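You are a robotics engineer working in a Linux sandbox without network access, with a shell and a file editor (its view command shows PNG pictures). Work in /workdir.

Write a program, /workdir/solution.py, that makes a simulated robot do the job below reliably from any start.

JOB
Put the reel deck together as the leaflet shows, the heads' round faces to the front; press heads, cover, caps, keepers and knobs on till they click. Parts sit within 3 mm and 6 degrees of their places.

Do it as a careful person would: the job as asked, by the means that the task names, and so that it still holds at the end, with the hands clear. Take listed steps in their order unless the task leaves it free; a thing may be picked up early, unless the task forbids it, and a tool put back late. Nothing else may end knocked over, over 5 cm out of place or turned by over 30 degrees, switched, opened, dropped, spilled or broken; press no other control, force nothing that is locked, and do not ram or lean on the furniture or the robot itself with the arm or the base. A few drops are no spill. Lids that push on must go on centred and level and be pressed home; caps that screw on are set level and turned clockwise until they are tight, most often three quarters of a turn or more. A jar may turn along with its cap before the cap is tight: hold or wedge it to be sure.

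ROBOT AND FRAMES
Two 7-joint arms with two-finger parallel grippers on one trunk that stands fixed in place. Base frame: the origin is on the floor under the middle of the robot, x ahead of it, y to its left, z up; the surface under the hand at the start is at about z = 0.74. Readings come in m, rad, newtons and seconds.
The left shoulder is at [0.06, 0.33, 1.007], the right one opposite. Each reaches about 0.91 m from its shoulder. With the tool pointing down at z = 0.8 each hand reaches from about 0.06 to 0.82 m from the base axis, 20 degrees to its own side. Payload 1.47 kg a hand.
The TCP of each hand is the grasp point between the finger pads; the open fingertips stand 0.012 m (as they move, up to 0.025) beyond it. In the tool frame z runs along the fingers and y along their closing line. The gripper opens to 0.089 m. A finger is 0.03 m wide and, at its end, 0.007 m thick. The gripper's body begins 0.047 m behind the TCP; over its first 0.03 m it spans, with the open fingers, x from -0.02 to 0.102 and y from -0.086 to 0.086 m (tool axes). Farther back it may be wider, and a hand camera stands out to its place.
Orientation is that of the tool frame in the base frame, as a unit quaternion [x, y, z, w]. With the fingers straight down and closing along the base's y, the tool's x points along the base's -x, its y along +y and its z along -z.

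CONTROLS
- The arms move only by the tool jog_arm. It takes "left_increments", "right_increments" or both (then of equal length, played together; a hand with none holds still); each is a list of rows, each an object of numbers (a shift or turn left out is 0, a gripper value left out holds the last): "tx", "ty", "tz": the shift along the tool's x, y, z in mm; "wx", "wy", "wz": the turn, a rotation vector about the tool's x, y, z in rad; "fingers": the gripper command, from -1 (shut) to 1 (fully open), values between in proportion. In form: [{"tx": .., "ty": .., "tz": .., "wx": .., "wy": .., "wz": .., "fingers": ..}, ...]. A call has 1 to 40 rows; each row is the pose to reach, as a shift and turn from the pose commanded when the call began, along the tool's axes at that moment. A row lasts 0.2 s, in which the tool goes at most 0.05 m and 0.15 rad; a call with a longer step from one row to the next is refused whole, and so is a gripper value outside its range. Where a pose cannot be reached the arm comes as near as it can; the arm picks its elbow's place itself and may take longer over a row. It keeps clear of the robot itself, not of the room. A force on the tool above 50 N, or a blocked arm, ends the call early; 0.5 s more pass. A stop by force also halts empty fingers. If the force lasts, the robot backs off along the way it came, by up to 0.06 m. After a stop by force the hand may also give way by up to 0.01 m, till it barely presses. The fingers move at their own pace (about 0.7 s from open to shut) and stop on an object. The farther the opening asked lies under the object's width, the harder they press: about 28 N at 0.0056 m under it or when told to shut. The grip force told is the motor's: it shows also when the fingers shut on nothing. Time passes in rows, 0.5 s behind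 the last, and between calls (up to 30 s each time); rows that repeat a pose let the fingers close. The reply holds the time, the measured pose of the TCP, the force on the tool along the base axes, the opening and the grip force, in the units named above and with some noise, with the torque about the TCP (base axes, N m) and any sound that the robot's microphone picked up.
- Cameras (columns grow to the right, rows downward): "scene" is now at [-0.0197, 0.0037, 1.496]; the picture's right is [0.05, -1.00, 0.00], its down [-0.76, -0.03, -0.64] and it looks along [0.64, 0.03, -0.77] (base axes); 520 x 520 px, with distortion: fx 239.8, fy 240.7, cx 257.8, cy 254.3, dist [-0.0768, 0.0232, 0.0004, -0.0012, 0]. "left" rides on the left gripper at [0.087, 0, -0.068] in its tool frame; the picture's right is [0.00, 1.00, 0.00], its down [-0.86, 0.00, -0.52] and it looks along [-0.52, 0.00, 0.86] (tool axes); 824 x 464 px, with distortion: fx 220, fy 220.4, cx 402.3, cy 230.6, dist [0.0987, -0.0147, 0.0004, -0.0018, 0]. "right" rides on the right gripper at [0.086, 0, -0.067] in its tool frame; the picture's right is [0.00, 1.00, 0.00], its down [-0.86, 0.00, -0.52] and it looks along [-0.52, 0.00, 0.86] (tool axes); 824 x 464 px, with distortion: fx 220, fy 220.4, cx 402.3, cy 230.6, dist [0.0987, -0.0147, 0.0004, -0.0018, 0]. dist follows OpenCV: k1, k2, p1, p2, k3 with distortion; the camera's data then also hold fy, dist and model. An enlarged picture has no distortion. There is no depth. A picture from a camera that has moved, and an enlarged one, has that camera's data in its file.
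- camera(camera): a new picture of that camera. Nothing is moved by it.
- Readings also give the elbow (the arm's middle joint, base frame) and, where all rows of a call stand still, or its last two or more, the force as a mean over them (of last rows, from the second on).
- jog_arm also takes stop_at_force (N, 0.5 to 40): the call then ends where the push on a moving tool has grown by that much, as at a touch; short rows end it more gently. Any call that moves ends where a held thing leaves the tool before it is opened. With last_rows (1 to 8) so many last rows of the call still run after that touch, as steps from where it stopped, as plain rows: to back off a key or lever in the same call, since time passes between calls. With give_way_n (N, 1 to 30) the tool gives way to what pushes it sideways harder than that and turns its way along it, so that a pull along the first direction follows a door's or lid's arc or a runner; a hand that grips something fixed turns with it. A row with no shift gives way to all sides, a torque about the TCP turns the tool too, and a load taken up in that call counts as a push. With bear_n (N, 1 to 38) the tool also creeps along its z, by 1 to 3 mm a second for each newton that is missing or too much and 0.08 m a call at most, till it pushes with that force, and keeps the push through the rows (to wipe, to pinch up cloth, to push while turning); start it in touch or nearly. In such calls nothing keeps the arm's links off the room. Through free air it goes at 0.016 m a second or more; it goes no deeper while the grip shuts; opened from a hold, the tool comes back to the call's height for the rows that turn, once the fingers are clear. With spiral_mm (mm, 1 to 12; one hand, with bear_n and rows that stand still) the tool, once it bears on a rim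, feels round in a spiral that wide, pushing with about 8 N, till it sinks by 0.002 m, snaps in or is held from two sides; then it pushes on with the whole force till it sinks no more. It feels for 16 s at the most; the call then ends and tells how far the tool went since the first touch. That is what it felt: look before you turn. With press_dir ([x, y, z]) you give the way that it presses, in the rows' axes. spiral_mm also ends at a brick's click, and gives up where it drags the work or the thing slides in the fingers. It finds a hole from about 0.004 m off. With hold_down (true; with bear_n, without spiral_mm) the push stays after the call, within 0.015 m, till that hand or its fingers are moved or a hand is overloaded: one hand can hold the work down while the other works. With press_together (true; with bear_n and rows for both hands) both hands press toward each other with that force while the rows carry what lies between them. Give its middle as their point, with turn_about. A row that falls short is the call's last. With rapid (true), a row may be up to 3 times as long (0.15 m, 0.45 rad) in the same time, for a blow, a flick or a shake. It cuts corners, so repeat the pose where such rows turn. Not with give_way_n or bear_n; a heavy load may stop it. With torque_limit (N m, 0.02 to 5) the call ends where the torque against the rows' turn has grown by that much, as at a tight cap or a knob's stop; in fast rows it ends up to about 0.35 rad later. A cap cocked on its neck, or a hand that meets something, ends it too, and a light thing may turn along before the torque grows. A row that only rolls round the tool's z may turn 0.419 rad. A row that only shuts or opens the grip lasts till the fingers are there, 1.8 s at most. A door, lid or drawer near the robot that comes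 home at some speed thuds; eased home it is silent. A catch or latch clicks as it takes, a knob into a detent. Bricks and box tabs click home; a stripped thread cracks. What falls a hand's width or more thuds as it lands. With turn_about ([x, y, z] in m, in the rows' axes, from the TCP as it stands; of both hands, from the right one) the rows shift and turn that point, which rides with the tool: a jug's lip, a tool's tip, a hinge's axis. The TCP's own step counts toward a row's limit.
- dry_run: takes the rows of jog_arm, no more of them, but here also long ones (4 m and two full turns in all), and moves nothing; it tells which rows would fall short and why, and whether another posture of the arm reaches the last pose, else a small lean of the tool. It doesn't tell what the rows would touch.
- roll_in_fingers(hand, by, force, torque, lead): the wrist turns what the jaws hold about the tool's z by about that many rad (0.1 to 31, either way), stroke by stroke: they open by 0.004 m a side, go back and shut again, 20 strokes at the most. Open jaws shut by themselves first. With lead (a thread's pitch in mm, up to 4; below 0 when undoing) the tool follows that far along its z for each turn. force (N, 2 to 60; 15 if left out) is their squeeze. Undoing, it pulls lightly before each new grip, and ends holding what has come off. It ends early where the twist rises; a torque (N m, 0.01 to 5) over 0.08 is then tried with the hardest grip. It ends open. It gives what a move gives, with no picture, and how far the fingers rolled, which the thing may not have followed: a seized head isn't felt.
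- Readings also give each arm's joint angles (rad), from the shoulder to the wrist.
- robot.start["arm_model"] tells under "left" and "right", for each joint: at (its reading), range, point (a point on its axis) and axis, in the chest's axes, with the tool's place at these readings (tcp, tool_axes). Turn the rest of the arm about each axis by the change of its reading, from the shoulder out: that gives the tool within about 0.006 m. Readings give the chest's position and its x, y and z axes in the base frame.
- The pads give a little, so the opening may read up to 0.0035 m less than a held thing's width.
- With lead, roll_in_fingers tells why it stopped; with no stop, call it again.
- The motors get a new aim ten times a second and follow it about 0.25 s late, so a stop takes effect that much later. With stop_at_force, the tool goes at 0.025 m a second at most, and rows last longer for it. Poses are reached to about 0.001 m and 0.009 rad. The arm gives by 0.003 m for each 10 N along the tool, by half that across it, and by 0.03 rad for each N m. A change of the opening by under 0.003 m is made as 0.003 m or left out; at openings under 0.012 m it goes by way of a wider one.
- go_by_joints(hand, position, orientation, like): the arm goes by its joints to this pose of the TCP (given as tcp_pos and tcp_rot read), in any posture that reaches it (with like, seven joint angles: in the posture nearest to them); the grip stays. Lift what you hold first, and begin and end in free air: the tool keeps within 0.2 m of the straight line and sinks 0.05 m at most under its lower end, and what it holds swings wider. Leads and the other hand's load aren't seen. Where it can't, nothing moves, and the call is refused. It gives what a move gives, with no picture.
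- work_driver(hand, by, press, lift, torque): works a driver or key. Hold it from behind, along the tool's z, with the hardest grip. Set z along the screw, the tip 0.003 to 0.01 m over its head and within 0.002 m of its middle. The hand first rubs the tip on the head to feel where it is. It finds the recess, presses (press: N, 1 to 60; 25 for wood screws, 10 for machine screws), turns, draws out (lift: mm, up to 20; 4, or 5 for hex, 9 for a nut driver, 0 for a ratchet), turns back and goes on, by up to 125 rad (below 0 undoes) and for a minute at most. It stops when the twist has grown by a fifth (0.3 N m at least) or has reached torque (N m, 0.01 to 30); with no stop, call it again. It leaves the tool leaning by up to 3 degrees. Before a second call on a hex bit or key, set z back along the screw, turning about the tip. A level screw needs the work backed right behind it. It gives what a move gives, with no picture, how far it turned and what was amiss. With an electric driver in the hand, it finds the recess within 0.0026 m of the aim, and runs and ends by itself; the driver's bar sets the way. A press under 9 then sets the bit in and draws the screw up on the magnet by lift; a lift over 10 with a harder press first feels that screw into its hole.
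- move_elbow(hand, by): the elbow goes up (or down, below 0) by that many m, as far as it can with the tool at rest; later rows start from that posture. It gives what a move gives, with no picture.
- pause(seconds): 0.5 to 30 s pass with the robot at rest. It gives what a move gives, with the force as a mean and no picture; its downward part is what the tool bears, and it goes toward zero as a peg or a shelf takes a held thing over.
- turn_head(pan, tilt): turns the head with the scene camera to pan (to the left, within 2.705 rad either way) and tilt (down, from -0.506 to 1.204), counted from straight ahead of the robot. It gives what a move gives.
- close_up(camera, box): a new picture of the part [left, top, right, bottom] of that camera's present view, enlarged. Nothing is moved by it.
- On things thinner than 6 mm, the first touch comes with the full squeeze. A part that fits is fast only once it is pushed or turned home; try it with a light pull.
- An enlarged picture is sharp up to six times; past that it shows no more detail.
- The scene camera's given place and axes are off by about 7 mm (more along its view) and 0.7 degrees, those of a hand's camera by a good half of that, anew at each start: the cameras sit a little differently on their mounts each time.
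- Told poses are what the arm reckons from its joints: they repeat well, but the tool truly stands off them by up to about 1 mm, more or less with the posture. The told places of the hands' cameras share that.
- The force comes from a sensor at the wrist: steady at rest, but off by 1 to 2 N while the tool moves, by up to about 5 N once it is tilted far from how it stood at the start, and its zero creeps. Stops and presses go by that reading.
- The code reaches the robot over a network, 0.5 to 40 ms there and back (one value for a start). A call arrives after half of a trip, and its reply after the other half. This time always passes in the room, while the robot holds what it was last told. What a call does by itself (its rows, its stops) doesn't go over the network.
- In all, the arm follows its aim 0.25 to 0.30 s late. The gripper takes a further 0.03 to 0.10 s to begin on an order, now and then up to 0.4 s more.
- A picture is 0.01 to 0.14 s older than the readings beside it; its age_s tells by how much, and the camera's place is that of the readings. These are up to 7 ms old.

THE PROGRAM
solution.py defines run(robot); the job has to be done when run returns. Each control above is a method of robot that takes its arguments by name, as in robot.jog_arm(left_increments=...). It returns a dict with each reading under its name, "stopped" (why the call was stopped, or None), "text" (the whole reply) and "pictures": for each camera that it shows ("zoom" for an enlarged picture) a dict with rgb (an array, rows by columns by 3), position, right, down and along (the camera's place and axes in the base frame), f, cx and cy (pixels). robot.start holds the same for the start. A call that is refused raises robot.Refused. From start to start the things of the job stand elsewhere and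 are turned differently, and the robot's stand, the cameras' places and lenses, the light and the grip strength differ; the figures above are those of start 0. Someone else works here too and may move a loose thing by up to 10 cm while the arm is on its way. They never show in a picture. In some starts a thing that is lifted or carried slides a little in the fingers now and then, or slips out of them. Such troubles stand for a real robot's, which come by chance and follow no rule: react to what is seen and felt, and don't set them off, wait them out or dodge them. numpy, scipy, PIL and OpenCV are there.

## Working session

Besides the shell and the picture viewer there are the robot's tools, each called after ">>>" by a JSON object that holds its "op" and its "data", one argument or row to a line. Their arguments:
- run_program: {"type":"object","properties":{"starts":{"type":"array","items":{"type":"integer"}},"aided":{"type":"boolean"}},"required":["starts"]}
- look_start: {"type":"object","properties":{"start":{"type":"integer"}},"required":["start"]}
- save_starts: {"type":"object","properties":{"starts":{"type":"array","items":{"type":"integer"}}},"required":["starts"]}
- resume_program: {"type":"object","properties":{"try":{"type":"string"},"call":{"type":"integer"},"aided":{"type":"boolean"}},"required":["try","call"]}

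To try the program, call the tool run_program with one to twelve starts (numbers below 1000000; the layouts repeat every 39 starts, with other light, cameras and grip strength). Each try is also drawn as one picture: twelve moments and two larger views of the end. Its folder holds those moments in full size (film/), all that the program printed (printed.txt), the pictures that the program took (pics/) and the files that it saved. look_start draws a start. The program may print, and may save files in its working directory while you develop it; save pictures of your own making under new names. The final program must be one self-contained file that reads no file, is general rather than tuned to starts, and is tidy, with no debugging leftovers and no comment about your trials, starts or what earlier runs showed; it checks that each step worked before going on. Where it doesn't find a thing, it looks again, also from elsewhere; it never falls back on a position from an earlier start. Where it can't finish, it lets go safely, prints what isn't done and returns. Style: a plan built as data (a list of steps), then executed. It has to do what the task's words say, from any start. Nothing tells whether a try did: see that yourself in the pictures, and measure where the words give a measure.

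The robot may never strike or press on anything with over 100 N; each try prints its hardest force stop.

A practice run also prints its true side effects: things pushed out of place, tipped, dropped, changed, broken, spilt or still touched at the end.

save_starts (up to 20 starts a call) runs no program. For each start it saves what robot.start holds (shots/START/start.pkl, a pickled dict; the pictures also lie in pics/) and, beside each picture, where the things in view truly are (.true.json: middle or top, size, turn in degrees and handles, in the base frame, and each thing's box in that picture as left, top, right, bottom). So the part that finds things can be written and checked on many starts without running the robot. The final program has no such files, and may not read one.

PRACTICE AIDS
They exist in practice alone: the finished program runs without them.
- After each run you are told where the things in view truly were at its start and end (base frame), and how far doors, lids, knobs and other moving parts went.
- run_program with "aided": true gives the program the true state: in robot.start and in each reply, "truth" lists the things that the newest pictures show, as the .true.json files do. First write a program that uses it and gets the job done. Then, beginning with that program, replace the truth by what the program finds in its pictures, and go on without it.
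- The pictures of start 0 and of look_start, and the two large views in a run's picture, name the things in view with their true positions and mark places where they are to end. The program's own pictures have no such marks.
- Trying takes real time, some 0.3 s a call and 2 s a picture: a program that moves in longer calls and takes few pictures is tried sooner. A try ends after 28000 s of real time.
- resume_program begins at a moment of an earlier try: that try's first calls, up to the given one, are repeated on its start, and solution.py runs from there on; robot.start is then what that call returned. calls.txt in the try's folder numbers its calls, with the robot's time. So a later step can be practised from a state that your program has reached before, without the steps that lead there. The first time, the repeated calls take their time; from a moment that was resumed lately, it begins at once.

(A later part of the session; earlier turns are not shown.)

>>> {"op": "run_program", "data": {
  "starts": [0,2],
  "aided": true
}}

```text
start 0: the program ran to its end; ended at 878 s after 429 calls; force stops 1, the hardest at 57 N; side effects: none; picture: runs/011_start0/film.png
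truly, at the start (base frame, m): reel deck middle [0.591, 0.015, 0.792], turned -90.0 degrees; reel platter middle [0.656, 0.218, 0.755], turned -180.0 degrees; full reel middle [0.645, 0.369, 0.76], turned -92.0 degrees; guide roller middle [0.487, 0.416, 0.756], turned -67.0 degrees; reel platter middle [0.686, -0.222, 0.755], turned -90.0 degrees; empty reel middle [0.652, -0.357, 0.76], turned -90.0 degrees; guide roller middle [0.639, 0.458, 0.752], turned 14.0 degrees; pinch roller middle [0.478, 0.231, 0.756], turned -172.0 degrees; reel keeper middle [0.591, 0.27, 0.758], turned -86.0 degrees; black knob middle [0.514, 0.295, 0.758], turned 144.0 degrees; reel keeper middle [0.57, -0.187, 0.758], turned 86.0 degrees; black knob middle [0.436, 0.452, 0.758], turned -9.0 degrees; roller cap middle [0.499, 0.332, 0.755], turned -12.0 degrees; roller cap middle [0.526, 0.383, 0.755], turned -85.0 degrees; roller cap middle [0.524, 0.449, 0.755], turned -3.0 degrees; erase head middle [0.534, -0.384, 0.758], turned -173.0 degrees
truly, at the end (base frame, m): reel deck middle [0.591, 0.015, 0.792], turned -90.0 degrees; reel platter middle [0.656, 0.218, 0.755], turned -180.0 degrees; full reel middle [0.645, 0.369, 0.76], turned -92.0 degrees; guide roller middle [0.487, 0.416, 0.756], turned -67.0 degrees; reel platter middle [0.677, -0.207, 0.755], turned -89.0 degrees; empty reel middle [0.644, -0.339, 0.76], turned -88.0 degrees; guide roller middle [0.639, 0.458, 0.752], turned 14.0 degrees; pinch roller middle [0.478, 0.231, 0.756], turned -172.0 degrees; reel keeper middle [0.591, 0.27, 0.758], turned -86.0 degrees; black knob middle [0.514, 0.295, 0.758], turned 144.0 degrees; reel keeper middle [0.556, -0.172, 0.758], turned 88.0 degrees; black knob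 middle [0.436, 0.452, 0.758], turned -9.0 degrees; roller cap middle [0.499, 0.332, 0.755], turned -12.0 degrees; roller cap middle [0.526, 0.383, 0.755], turned -85.0 degrees; roller cap middle [0.524, 0.449, 0.755], turned -3.0 degrees; erase head middle [0.53, -0.369, 0.758], turned -143.0 degrees
Stopped: there is no way to take the erase head to its place. Not mounted: erase head, record head, play head, head cover, pinch roller, guide roller, guide roller, roller cap, roller cap, roller cap, reel platter, reel platter, full reel, empty reel, reel keeper, reel keeper, black knob, black knob.

start 2: the program ran to its end; ended at 973 s after 518 calls; force stops 0; side effects: none; picture: runs/011_start2/film.png
truly, at the start (base frame, m): reel deck middle [0.71, -0.05, 0.792], turned -90.0 degrees; reel platter middle [0.753, 0.183, 0.755], turned -126.0 degrees; full reel middle [0.738, 0.356, 0.76], turned 85.0 degrees; guide roller middle [0.557, 0.314, 0.756], turned 8.0 degrees; reel platter middle [0.752, -0.251, 0.755], turned 20.0 degrees; empty reel middle [0.741, -0.42, 0.76], turned -88.0 degrees; guide roller middle [0.621, 0.148, 0.756], turned -105.0 degrees; pinch roller middle [0.606, 0.261, 0.756], turned -93.0 degrees; reel keeper middle [0.608, 0.362, 0.758], turned -87.0 degrees; black knob middle [0.549, 0.271, 0.758], turned -58.0 degrees; reel keeper middle [0.691, -0.282, 0.758], turned -88.0 degrees; black knob middle [0.535, 0.438, 0.749], turned -147.0 degrees; roller cap middle [0.567, 0.353, 0.755], turned -91.0 degrees; roller cap middle [0.647, 0.278, 0.755], turned 89.0 degrees; roller cap middle [0.656, 0.17, 0.755], turned -16.0 degrees; erase head middle [0.62, -0.46, 0.758], turned 105.0 degrees
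truly, at the end (base frame, m): reel deck middle [0.71, -0.05, 0.792], turned -90.0 degrees; reel platter middle [0.753, 0.183, 0.755], turned -126.0 degrees; full reel middle [0.738, 0.356, 0.76], turned 85.0 degrees; guide roller middle [0.557, 0.314, 0.756], turned 8.0 degrees; reel platter middle [0.752, -0.251, 0.755], turned 20.0 degrees; empty reel middle [0.741, -0.42, 0.76], turned -88.0 degrees; guide roller middle [0.621, 0.148, 0.756], turned -105.0 degrees; pinch roller middle [0.606, 0.261, 0.756], turned -93.0 degrees; reel keeper middle [0.608, 0.362, 0.758], turned -87.0 degrees; black knob middle [0.549, 0.271, 0.758], turned -58.0 degrees; reel keeper middle [0.691, -0.282, 0.758], turned -88.0 degrees; black knob middle [0.535, 0.438, 0.749], turned -147.0 degrees; roller cap middle [0.567, 0.353, 0.755], turned -91.0 degrees; roller cap middle [0.647, 0.278, 0.755], turned 89.0 degrees; roller cap middle [0.656, 0.17, 0.755], turned -16.0 degrees; erase head middle [0.527, -0.157, 0.749], turned -1.0 degrees
Stopped: go_by_joints was refused: it found no way there; nothing moved. Not mounted: erase head, record head, play head, head cover, pinch roller, guide roller, guide roller, roller cap, roller cap, roller cap, reel platter, reel platter, full reel, empty reel, reel keeper, reel keeper, black knob, black knob.
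```

```bash
cd /workdir; grep -v '^      ' runs/011_start0/log.txt | cut -c1-230 | sed -n '1,110p' | grep -v ' pic '
```

```text
   #1 3.0 go_ l  [299.9, 550.2, 1050.1] F [0.1, 0.0, -0.3] w88.7 q [-0.8, -0.5, 0.0, 2.3, 0.0, 1.4, -0.8] 
   #2 6.2 go_ r  [300.2, -550.0, 1049.9] F [0.1, 0.1, 0.1] w88.7 q [-0.8, -0.5, 0.0, 2.3, 0.0, 1.4, -0.8] 
   #12 13.1 go_ l  [570.6, -19.4, 959.1] F [-0.1, 0.0, -0.1] w88.7 q [0.7, 0.7, -0.0, 1.1, -0.1, 1.5, 2.5] 
   #13 13.9 jog l  [570.5, -19.1, 959.0] F [-0.2, -0.2, -0.3] w88.7 q [0.7, 0.7, -0.0, 1.1, -0.1, 1.5, 2.5] 
   #15 15.4 go_ l  [490.1, -67.9, 924.9] F [-0.3, -1.1, -0.8] w88.7 q [1.0, 0.5, -0.0, 1.6, -0.7, 1.3, 2.0] 
   #16 16.2 jog l  [490.2, -68.2, 924.5] F [-0.1, -0.5, -1.1] w88.7 q [1.0, 0.5, -0.0, 1.6, -0.7, 1.3, 2.0] 
   #18 18.8 go_ l  [511.2, 19.6, 951.9] F [-0.2, -0.2, -0.6] w88.7 q [0.6, 0.1, -0.0, 2.1, -0.2, 0.6, 0.5] 
   #19 19.5 jog l  [511.3, 19.3, 951.8] F [-0.1, -0.1, -0.5] w88.7 q [0.6, 0.1, -0.0, 2.1, -0.2, 0.6, 0.5] 
   #21 22.3 go_ l  [563.7, 31.3, 958.7] F [0.0, -0.1, -0.1] w88.7 q [0.4, 0.3, 0.1, 1.7, 0.2, 1.1, -1.2] 
   #22 23.0 jog l  [563.9, 31.4, 959.0] F [0.1, 0.1, 0.0] w88.7 q [0.4, 0.3, 0.1, 1.7, 0.2, 1.1, -1.2] 
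   #24 25.2 go_ l  [560.8, 5.2, 960.9] F [0.0, -0.1, -0.2] w88.7 q [0.6, 0.4, 0.0, 1.5, -0.0, 1.2, -2.3] 
   #25 25.9 jog l  [560.7, 5.2, 960.7] F [-0.1, 0.1, -0.3] w88.7 q [0.6, 0.4, 0.0, 1.5, -0.0, 1.2, -2.3] 
cal left [-0.63, 3.7, -2.45, 0.18, 0.59, -0.64, -1.5, 1.08, -1.0, -0.04, -0.08, -0.59] 0.44
   #27 29.3 go_ l  [299.3, 549.8, 1049.9] F [0.0, 0.1, -0.1] w88.7 q [-0.8, -0.5, 0.0, 2.3, 0.0, 1.4, -0.7] 
   #28 33.5 go_ r  [576.2, 41.1, 958.3] F [0.1, -0.1, -0.3] w88.7 q [0.7, 0.7, 0.0, 1.0, -0.1, 1.5, 2.3] 
   #29 34.2 jog r  [576.2, 41.0, 958.2] F [0.0, -0.2, -0.2] w88.7 q [0.7, 0.7, 0.0, 1.0, -0.1, 1.5, 2.3] 
   #31 35.7 go_ r  [502.7, 89.4, 923.1] F [-0.4, -0.4, 0.1] w88.7 q [1.0, 0.6, -0.0, 1.4, -0.7, 1.3, 2.0] 
   #32 36.5 jog r  [502.3, 88.9, 923.0] F [-0.2, -0.3, 0.1] w88.7 q [1.0, 0.6, -0.0, 1.4, -0.7, 1.3, 2.0] 
   #34 39.0 go_ r  [523.6, 1.6, 951.3] F [-0.3, 0.0, 0.0] w88.7 q [0.6, 0.1, 0.0, 2.0, -0.2, 0.7, 0.5] 
   #35 39.8 jog r  [523.8, 1.3, 951.3] F [-0.4, 0.2, 0.0] w88.7 q [0.6, 0.1, 0.0, 2.0, -0.2, 0.7, 0.5] 
   #37 42.5 go_ r  [575.5, -10.0, 957.6] F [-0.1, 0.2, -0.1] w88.7 q [0.5, 0.4, 0.1, 1.6, 0.1, 1.1, -1.1] 
   #38 43.3 jog r  [575.4, -9.9, 957.7] F [-0.3, 0.4, 0.3] w88.7 q [0.5, 0.4, 0.1, 1.6, 0.1, 1.1, -1.1] 
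   #40 45.4 go_ r  [572.7, 16.5, 960.0] F [-0.1, 0.0, -0.1] w88.7 q [0.6, 0.5, 0.0, 1.3, -0.0, 1.3, -2.3] 
   #41 46.2 jog r  [572.8, 16.3, 959.9] F [0.0, 0.0, 0.2] w88.7 q [0.6, 0.5, 0.0, 1.3, -0.0, 1.3, -2.3] 
cal right [-0.84, 2.72, -9.41, 0.2, -0.31, -0.43, -1.97, 0.16, 1.28, -0.07, -0.02, 0.32] 0.42
scene [-0.14, 1.3, 20.52, 0.71, -0.63, -0.01] 0.53
survey [590.41, 15.85, 795.28, -0.12, -0.04, 0.1] 
===== erase head (-57, 36, 0.7) cpu 48
   #43 77.5 jog r  [572.8, 16.4, 960.0] F [0.2, 0.2, -0.1] w25.6 q [0.6, 0.5, 0.0, 1.3, -0.0, 1.3, -2.3] 
   #44 79.3 go_ r  [567.6, -430.6, 845.3] F [-0.1, 0.1, -0.4] w25.6 q [-0.3, 0.5, 0.0, 1.7, 0.2, 1.2, -2.5] 
   #45 80.1 jog r  [567.8, -430.2, 845.4] F [0.2, 0.5, -0.1] w25.6 q [-0.3, 0.5, 0.0, 1.7, 0.2, 1.2, -2.5] 
guesses 0.88/87 0.87/86 0.87/86 0.87/87 0.87/87 0.80/88
   #47 83.1 jog r  [540.4, -390.7, 851.1] F [0.1, 0.1, 0.0] w25.6 q [-0.1, 0.2, -0.0, 2.2, -0.2, 0.7, -2.0] 
   #48 84.7 jog r  [540.5, -390.7, 851.0] F [-0.1, -0.1, 0.2] w25.6 q [-0.1, 0.2, -0.0, 2.2, -0.2, 0.7, -2.0] 
study 0.78 89.13 [535.42, -383.77, 757.29] [-3.46, 0.06, -0.86] [np.float64(0.78), np.float64(0.63), np.float64(0.63)]
plan right (533,-366,781 y97 t-29) -> (411,27,771 y-60 t59) hold [22.94, -0.0, 31.24] lift 0.00 cost 4.57 False
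   #50 96.0 jog r  [534.0, -367.2, 815.4] F [0.5, -0.6, 0.0] w25.6 q [0.2, 0.3, -0.1, 2.2, -0.7, 0.8, -1.1] 
   #51 96.8 jog r  [534.1, -366.6, 815.1] F [0.8, 0.0, 0.0] w25.6 q [0.2, 0.3, -0.1, 2.2, -0.7, 0.8, -1.1] 
hover 0.85 90.77 [0.09, -0.22, -0.42] [-1.55, -0.84, 0.33]
   #53 97.9 jog r  [533.1, -366.0, 798.3] F [0.5, 0.5, -0.5] w25.6 q [0.2, 0.3, -0.1, 2.2, -0.8, 0.8, -1.0] 
   #54 98.8 jog r  [534.2, -366.9, 800.1] F [0.5, 0.2, -0.1] w25.6 q [0.2, 0.3, -0.1, 2.2, -0.8, 0.8, -1.0] 
   #55 99.8 jog r  [533.1, -366.9, 800.1] F [0.6, 0.2, 0.1] w25.6 q [0.2, 0.3, -0.1, 2.2, -0.8, 0.8, -1.0] 
   #56 100.7 jog r  [534.4, -365.7, 798.9] F [0.6, 0.1, 0.1] w25.6 q [0.2, 0.3, -0.1, 2.2, -0.8, 0.8, -1.0] 
   #57 102.5 jog r stop_a=5 [532.6, -366.8, 781.5] F [0.4, -0.1, -0.1] w25.6 q [0.2, 0.4, -0.1, 2.2, -0.8, 0.7, -1.0] 
at grasp [-0.72, -0.23, 0.62]
   #58 103.4 jog r  [532.6, -366.8, 781.4] F [0.6, -0.2, -0.1] w20.3 q [0.2, 0.4, -0.1, 2.2, -0.8, 0.7, -1.0] 
   #59 104.4 jog r  [532.2, -367.2, 799.5] F [0.7, 0.1, -0.4] w20.3 q [0.2, 0.3, -0.1, 2.2, -0.8, 0.8, -1.0] 
   #60 105.8 jog r  [533.4, -366.2, 906.7] F [0.8, -0.1, -0.4] w20.3 q [0.2, 0.1, -0.1, 2.2, -0.6, 1.0, -1.2] 
   REFUSED go_by_joints go_by_joints was refused: it found no way there; nothing moved
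SETBACK go_by_joints was refused: it found no way there; nothing moved
   #62 106.5 jog r  [532.9, -366.0, 926.3] F [0.8, 0.0, -0.8] w20.3 q [0.2, 0.1, -0.1, 2.1, -0.6, 1.0, -1.2] 
   #63 107.7 jog r  [533.6, -367.3, 797.7] F [0.8, -0.3, 0.4] w19.6 q [0.2, 0.3, -0.1, 2.2, -0.8, 0.8, -1.0] 
   #64 108.3 jog r  [533.2, -367.1, 797.0] F [0.7, -0.3, -0.2] w0.0 q [0.2, 0.3, -0.1, 2.2, -0.8, 0.8, -1.0] stopped in row 1 (right hand): the held thing left the tool; the commanded pose is now the measured one
   #65 109.4 jog r  [533.2, -367.0, 797.0] F [0.8, 0.0, -0.1] w25.9 q [0.2, 0.3, -0.1, 2.2, -0.8, 0.8, -1.0] 
   #66 110.6 jog r  [533.4, -367.2, 836.8] F [0.8, 0.0, -0.2] w25.9 q [0.2, 0.2, -0.1, 2.2, -0.7, 0.8, -1.1] 
   #67 112.4 go_ r  [299.9, -549.7, 1050.3] F [0.3, 0.4, 0.0] w25.9 q [-0.8, -0.5, 0.0, 2.3, 0.0, 1.4, -0.8] 
survey [598.22, 16.26, 795.0, -0.01, -0.06, 0.18] 
   #77 144.8 jog r  [300.2, -550.0, 1050.2] F [0.0, 0.5, -0.3] w25.9 q [-0.8, -0.5, 0.0, 2.3, 0.0, 1.4, -0.8] 
   #78 146.6 go_ r  [496.5, -413.7, 844.5] F [-0.2, 0.2, -0.4] w25.9 q [-0.3, 0.0, 0.1, 2.5, 0.6, 0.4, -1.3] 
   #79 147.3 jog r  [496.4, -414.0, 844.8] F [-0.4, 0.2, -0.4] w25.9 q [-0.3, 0.0, 0.1, 2.5, 0.6, 0.4, -1.3] 
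guesses 0.86/88 0.85/89 0.84/87 0.84/87 0.82/91 0.82/85
   #81 149.3 jog r  [532.9, -390.2, 851.5] F [0.2, 0.4, -0.1] w25.9 q [-0.1, 0.3, 0.0, 2.0, -0.1, 1.0, -0.5] 
   #82 150.1 jog r  [532.9, -389.4, 851.2] F [0.3, 0.2, -0.4] w25.9 q [-0.1, 0.3, 0.0, 2.0, -0.1, 1.0, -0.5] 
study 0.75 87.85 [539.95, -384.3, 758.5] [-2.79, 0.69, 0.64] [np.float64(0.75), np.float64(0.62), np.float64(0.63)]
plan right (541,-367,783 y99 t-27) -> (403,7,771 y0 t59) hold [24.24, -0.0, 31.99] lift 0.00 cost 7.97 False
   #84 162.2 jog r  [532.9, -389.4, 851.3] F [0.2, -0.1, -0.2] w25.9 q [-0.1, 0.3, 0.0, 2.0, -0.1, 1.0, -0.5] 
   #85 163.7 go_ r  [546.5, -366.2, 838.4] F [0.5, -0.1, -0.4] w25.9 q [0.1, 0.3, -0.0, 2.0, -0.6, 1.0, -1.2] 
   #86 164.6 jog r  [546.9, -366.8, 819.2] F [0.6, -0.2, -0.1] w25.9 q [0.1, 0.4, -0.0, 2.0, -0.6, 1.0, -1.2] 
   #87 165.4 jog r  [546.6, -366.8, 819.2] F [0.7, -0.4, -0.3] w25.9 q [0.1, 0.4, -0.0, 2.0, -0.6, 1.0, -1.2] 
hover 0.75 91.21 [-0.66, -0.56, -0.42] [-3.69, 3.44, 0.96]
plan right (543,-368,784 y102 t-30) -> (399,7,769 y0 t59) hold [27.54, -0.0, 29.28] lift 0.00 cost 8.82 False
   #89 175.8 jog r  [550.7, -368.4, 819.3] F [0.6, -0.3, -0.3] w25.9 q [0.2, 0.4, -0.0, 2.0, -0.6, 1.1, -1.2] 
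   #90 176.6 jog r  [550.3, -368.3, 819.1] F [0.8, -0.2, -0.5] w25.9 q [0.2, 0.4, -0.0, 2.0, -0.6, 1.1, -1.2] 
hover 0.85 91.38 [-0.36, -0.08, -0.21] [-0.44, 2.91, -0.69]
   #92 177.6 jog r  [548.7, -368.0, 803.0] F [1.0, -0.2, -0.6] w25.9 q [0.2, 0.5, -0.0, 1.9, -0.6, 1.1, -1.2] 
```

```bash
cd /workdir; for s in 0 2; do grep -E 'SETBACK|^plan|stopped|^load|set down|^survey' runs/011_start$s/log.txt | cut -c1-250 | head -42; echo; done; grep -A3 '^   #6[234] ' runs/011_start0/log.txt | head -3; grep -E '^ *6[0-4]' runs/011_start0/calls.txt | cut -c1-300
```

```text
survey [590.41, 15.85, 795.28, -0.12, -0.04, 0.1] 
plan right (533,-366,781 y97 t-29) -> (411,27,771 y-60 t59) hold [22.94, -0.0, 31.24] lift 0.00 cost 4.57 False
SETBACK go_by_joints was refused: it found no way there; nothing moved
   #64 108.3 jog r  [533.2, -367.1, 797.0] F [0.7, -0.3, -0.2] w0.0 q [0.2, 0.3, -0.1, 2.2, -0.8, 0.8, -1.0] stopped in row 1 (right hand): the held thing left the tool; the commanded pose is now the measured one
survey [598.22, 16.26, 795.0, -0.01, -0.06, 0.18] 
plan right (541,-367,783 y99 t-27) -> (403,7,771 y0 t59) hold [24.24, -0.0, 31.99] lift 0.00 cost 7.97 False
plan right (543,-368,784 y102 t-30) -> (399,7,769 y0 t59) hold [27.54, -0.0, 29.28] lift 0.00 cost 8.82 False
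SETBACK go_by_joints was refused: it found no way there; nothing moved
load 0.69 [ 0.74  0.35 -0.02] [-0.3 -0.  -0. ] 0.79 [ 0.73 -0.21 -1.1 ] [ 0.8  1.2 -0.5] tool [0.15, 0.75, -0.31] 
set down [-0.76, -0.3, 0.2]
survey [598.22, 16.26, 795.0, -0.01, -0.06, 0.18] 
plan right (540,-369,784 y102 t-30) -> (444,-214,778 y-29 t59) hold [27.54, -0.0, 29.28] lift 0.00 cost 11.10 False
SETBACK go_by_joints was refused: it found no way there; nothing moved
load 0.67 [-0.26  0.69 -0.01] [-0.1 -0.  -0.1] 0.79 [ -2.51  -1.76 -12.03] [22.6  2.  -6.8] tool [0.64, -0.19, -0.32] SLID
   #152 267.6 jog r  [544.3, -353.8, 794.4] F [2.0, 0.9, 0.0] w20.3 q [0.4, 0.6, -0.1, 1.9, -0.9, 1.2, -0.9] stops so far: 1, the hardest at 57 N | stopped in row 2 (right hand): the force on the tool passed its limit at 57 N (the readings are from a
survey [598.22, 16.26, 795.0, -0.01, -0.06, 0.18] 
plan right (542,-368,785 y110 t-28) -> (413,31,769 y-60 t59) hold [27.54, -0.0, 29.28] lift 0.00 cost 10.90 False
SETBACK go_by_joints was refused: it found no way there; nothing moved
load 0.63 [-0.58  0.6  -0.01] [-0.1 -0.1  0. ] 0.79 [ 1.09 -0.51 -0.67] [-0.5 -0.6  0.1] tool [0.69, -0.4, -0.27] SLID
set down [0.04, -0.58, -0.43]
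survey [598.22, 16.26, 795.0, -0.01, -0.06, 0.18] 
plan right (539,-364,784 y112 t-29) -> (400,-116,773 y0 t59) hold [26.84, -0.0, 33.49] lift 0.00 cost 13.36 False
SETBACK go_by_joints was refused: it found no way there; nothing moved
load 0.67 [-0.29  0.52 -0.01] [-0.  -0.1 -0.1] 0.80 [ 1.95 -5.69 -2.08] [-0.4 -2.3 -0. ] tool [0.52, -0.13, -0.25] SLID
set down [0.06, -0.09, -0.22]
survey [598.22, 16.26, 795.0, -0.01, -0.06, 0.18] 
plan right (537,-358,784 y114 t-28) -> (400,7,773 y0 t59) hold [26.84, -0.0, 33.49] lift 0.00 cost 12.33 False
SETBACK go_by_joints was refused: it found no way there; nothing moved
load 0.70 [ 0.6   1.29 -0.02] [-0.2 -0.  -0.1] 0.80 [ -1.83  -4.13 -13.24] [22.1  7.  -6.4] tool [0.8, 0.92, -0.72] SLID
survey [598.22, 16.26, 795.0, -0.01, -0.06, 0.18] 
plan right (532,-352,784 y126 t-26) -> (414,-139,768 y59 t59) hold [26.24, -0.0, 28.53] lift 0.00 cost 10.12 False
SETBACK go_by_joints was refused: it found no way there; nothing moved
load 0.66 [ 0.59  0.74 -0.02] [-0.2 -0.1 -0.5] 0.78 [ -1.96  -1.95 -11.34] [19.8 10.7 -7.1] tool [0.2, 0.85, -0.37] SLID
survey [598.22, 16.26, 795.0, -0.01, -0.06, 0.18] 
SETBACK there is no way to take the erase head to its place
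survey [598.22, 16.26, 795.0, -0.01, -0.06, 0.18] 
SETBACK there is no way to take the erase head to its place
survey [598.22, 16.26, 795.0, -0.01, -0.06, 0.18] 
SETBACK there is no way to take the erase head to its place
survey [598.22, 16.26, 795.0, -0.01, -0.06, 0.18] 
plan right (516,-350,782 y-46 t56) -> (541,31,833 y-89 t-29) hold [-0.0, -20.92, 38.24] lift 0.00 cost 8.62 True
SETBACK there is no way to take the erase head to its place

survey [709.0, -49.34, 794.22, 0.0, 0.16, -0.17] 
plan right (637,-454,782 y16 t-31) -> (507,-57,771 y30 t59) hold [24.24, -0.0, 31.99] lift 0.00 cost 6.99 False
SETBACK go_by_joints was refused: it found no way there; nothing moved
load 0.44 [-0.17 -0.17  0.  ] [ 0.1 -0.1  0.1] 0.81 [ -3.4   -1.49 -13.66] [  5.8 -22.8  -0.3] tool [-0.18, 0.12, 0.1] SLID
survey [709.0, -49.34, 794.22, 0.0, 0.16, -0.17] 
plan right (630,-446,784 y6 t-28) -> (500,-172,769 y0 t59) hold [27.54, -0.0, 29.28] lift 0.00 cost 8.27 False
SETBACK go_by_joints was refused: it found no way there; nothing moved
load 0.76 [ 1.32 -1.03 -0.03] [-0.1  0.4 -0.4] 0.82 [ 0.28 -1.21 -1.12] [ 0.4 -0.2 -0.6] tool [1.06, 1.28, -0.22] 
   #112 195.3 jog r stop_a=3 [628.0, -445.7, 784.2] F [0.3, -0.2, 0.0] w19.9 q [-0.0, 1.0, -0.0, 1.1, -0.3, 1.5, -0.1] stopped in row 3 (right hand): the force on the tool changed by as much as was asked; the commanded pose now l
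set down [-0.8, -0.77, -0.12]
survey [709.0, -49.34, 794.22, 0.0, 0.16, -0.17] 
plan right (627,-445,784 y6 t-28) -> (514,-148,769 y-60 t59) hold [27.54, -0.0, 29.28] lift 0.00 cost 10.51 False
   #141 260.3 go_ r  [517.1, -152.2, 844.7] F [-0.1, 0.1, 0.4] w0.0 q [0.8, 0.5, -0.1, 2.0, -1.0, 1.3, 2.5] stopped (right hand): the held thing left the tool; the commanded pose is now the measured one
SETBACK stopped (right hand): the held thing left the tool; the commanded pose is now the measured one
survey [709.0, -49.34, 794.22, 0.0, 0.16, -0.17] 
plan right (512,-140,772 y-58 t60) -> (628,-13,831 y179 t-29) hold [-23.52, 0.0, 36.74] lift 0.00 cost 9.34 True
SETBACK go_by_joints was refused: it found no way there; nothing moved
load 0.73 [-0.31 -1.33 -0.  ] [-0.1 -0.   0.2] 0.76 [ 0.4  -2.13 -4.31] [ 1.8  1.  -0.6] tool [0.48, 0.94, 0.87] SLID
set down [-0.29, -0.72, 0.12]
survey [709.0, -49.34, 794.22, 0.0, 0.16, -0.17] 
plan right (509,-137,772 y-58 t60) -> (628,-13,831 y179 t-29) hold [-23.52, 0.0, 36.74] lift 0.00 cost 9.03 True
SETBACK go_by_joints was refused: it found no way there; nothing moved
load 0.74 [ 0.23 -1.63  0.  ] [0.1 0.1 0.4] 0.75 [ 0.52 -1.86 -1.67] [0.2 0.2 0.7] tool [0.75, 0.63, 1.32] 
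set down [1.0, 0.27, 0.76]
survey [709.0, -49.34, 794.22, 0.0, 0.16, -0.17] 
plan right (513,-140,771 y121 t-30) -> (508,-56,771 y30 t59) hold [-22.94, 0.0, 31.24] lift 0.00 cost 7.98 False
SETBACK go_by_joints was refused: it found no way there; nothing moved
load 0.40 [-0.31  0.28 -0.01] [-0.1 -0.1 -0.3] 0.65 [  1.2   -2.8  -13.67] [21.3 10.6 -0.9] tool [0.35, -0.13, -0.19] SLID
set down [-0.47, 0.23, 0.16]
survey [709.0, -49.34, 794.22, 0.0, 0.16, -0.17] 
plan right (510,-134,771 y121 t-41) -> (505,-172,771 y0 t50) hold [-22.86, 0.0, 31.96] lift 0.00 cost 11.84 False
SETBACK go_by_joints was refused: it found no way there; nothing moved
load 0.55 [-0.01 -0.04  0.  ] [ 0.  0. -0.] 0.82 [ 3.2  -4.76 -9.36] [13.   7.3 -0.8] tool [-0.02, -0.03, 0.02] SLID
set down [-0.07, 0.11, -0.13]
survey [709.0, -49.34, 794.22, 0.0, 0.16, -0.17] 
plan right (504,-125,772 y-57 t60) -> (628,-13,831 y179 t-29) hold [-23.52, 0.0, 36.74] lift 0.00 cost 9.10 True
SETBACK go_by_joints was refused: it found no way there; nothing moved
load 0.75 [-0.13 -1.42 -0.  ] [-0.1 -0.1 -0.5] 0.74 [-0.03 -1.65 -1.2 ] [ 0.1 -0.4 -0.6] tool [0.56, 0.87, 0.98] 
set down [0.09, -0.31, -0.18]
survey [709.0, -49.34, 794.22, 0.0, 0.16, -0.17] 
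plan right (504,-124,772 y-58 t60) -> (628,-13,831 y179 t-29) hold [-23.52, 0.0, 36.74] lift 0.00 cost 9.69 True
SETBACK go_by_joints was refused: it found no way there; nothing moved

   #62 106.5 jog r  [532.9, -366.0, 926.3] F [0.8, 0.0, -0.8] w20.3 q [0.2, 0.1, -0.1, 2.1, -0.6, 1.0, -1.2] 
   #63 107.7 jog r  [533.6, -367.3, 797.7] F [0.8, -0.3, 0.4] w19.6 q [0.2, 0.3, -0.1, 2.2, -0.8, 0.8, -1.0] 
   #64 108.3 jog r  [533.2, -367.1, 797.0] F [0.7, -0.3, -0.2] w0.0 q [0.2, 0.3, -0.1, 2.2, -0.8, 0.8, -1.0] stopped in row 1 (right hand): the held thing left the tool; the commanded pose is now the measured one
60 105.8 s jog_arm
61 106.5 s jog_arm
62 107.7 s jog_arm
63 108.3 s jog_arm
64 109.4 s jog_arm
```

```bash
cd /workdir; ls; wc -l src/*; cat build.sh
```

```text
__pycache__
ba.py
build.sh
cal0.pkl
cal1.pkl
cal10.pkl
cal2.pkl
cal3.pkl
dev
log.txt
m1.py
m2.py
m3.py
m4.py
m5.py
mont.py
off.py
pics
runs
shots
solution.py
src
start0
t1.py
t10.py
t11.py
t12.py
t13.py
t2.py
t3.py
t4.py
t5.py
t6.py
t7.py
t8.py
t9.py
v
   88 src/00_head.py
  105 src/10_shapes.py
  194 src/20_fit.py
   89 src/30_parts.py
  233 src/40_arm.py
  298 src/50_bench.py
  150 src/60_plan.py
  431 src/70_work.py
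 1588 total
#!/bin/bash
cd /workdir
if [ "$1" = final ]; then cat src/[0-9]*.py | grep -v '#D$' > solution.py; else cat src/[0-9]*.py dev/dbg.py > solution.py; fi
python -m py_compile solution.py && wc -l solution.py
```

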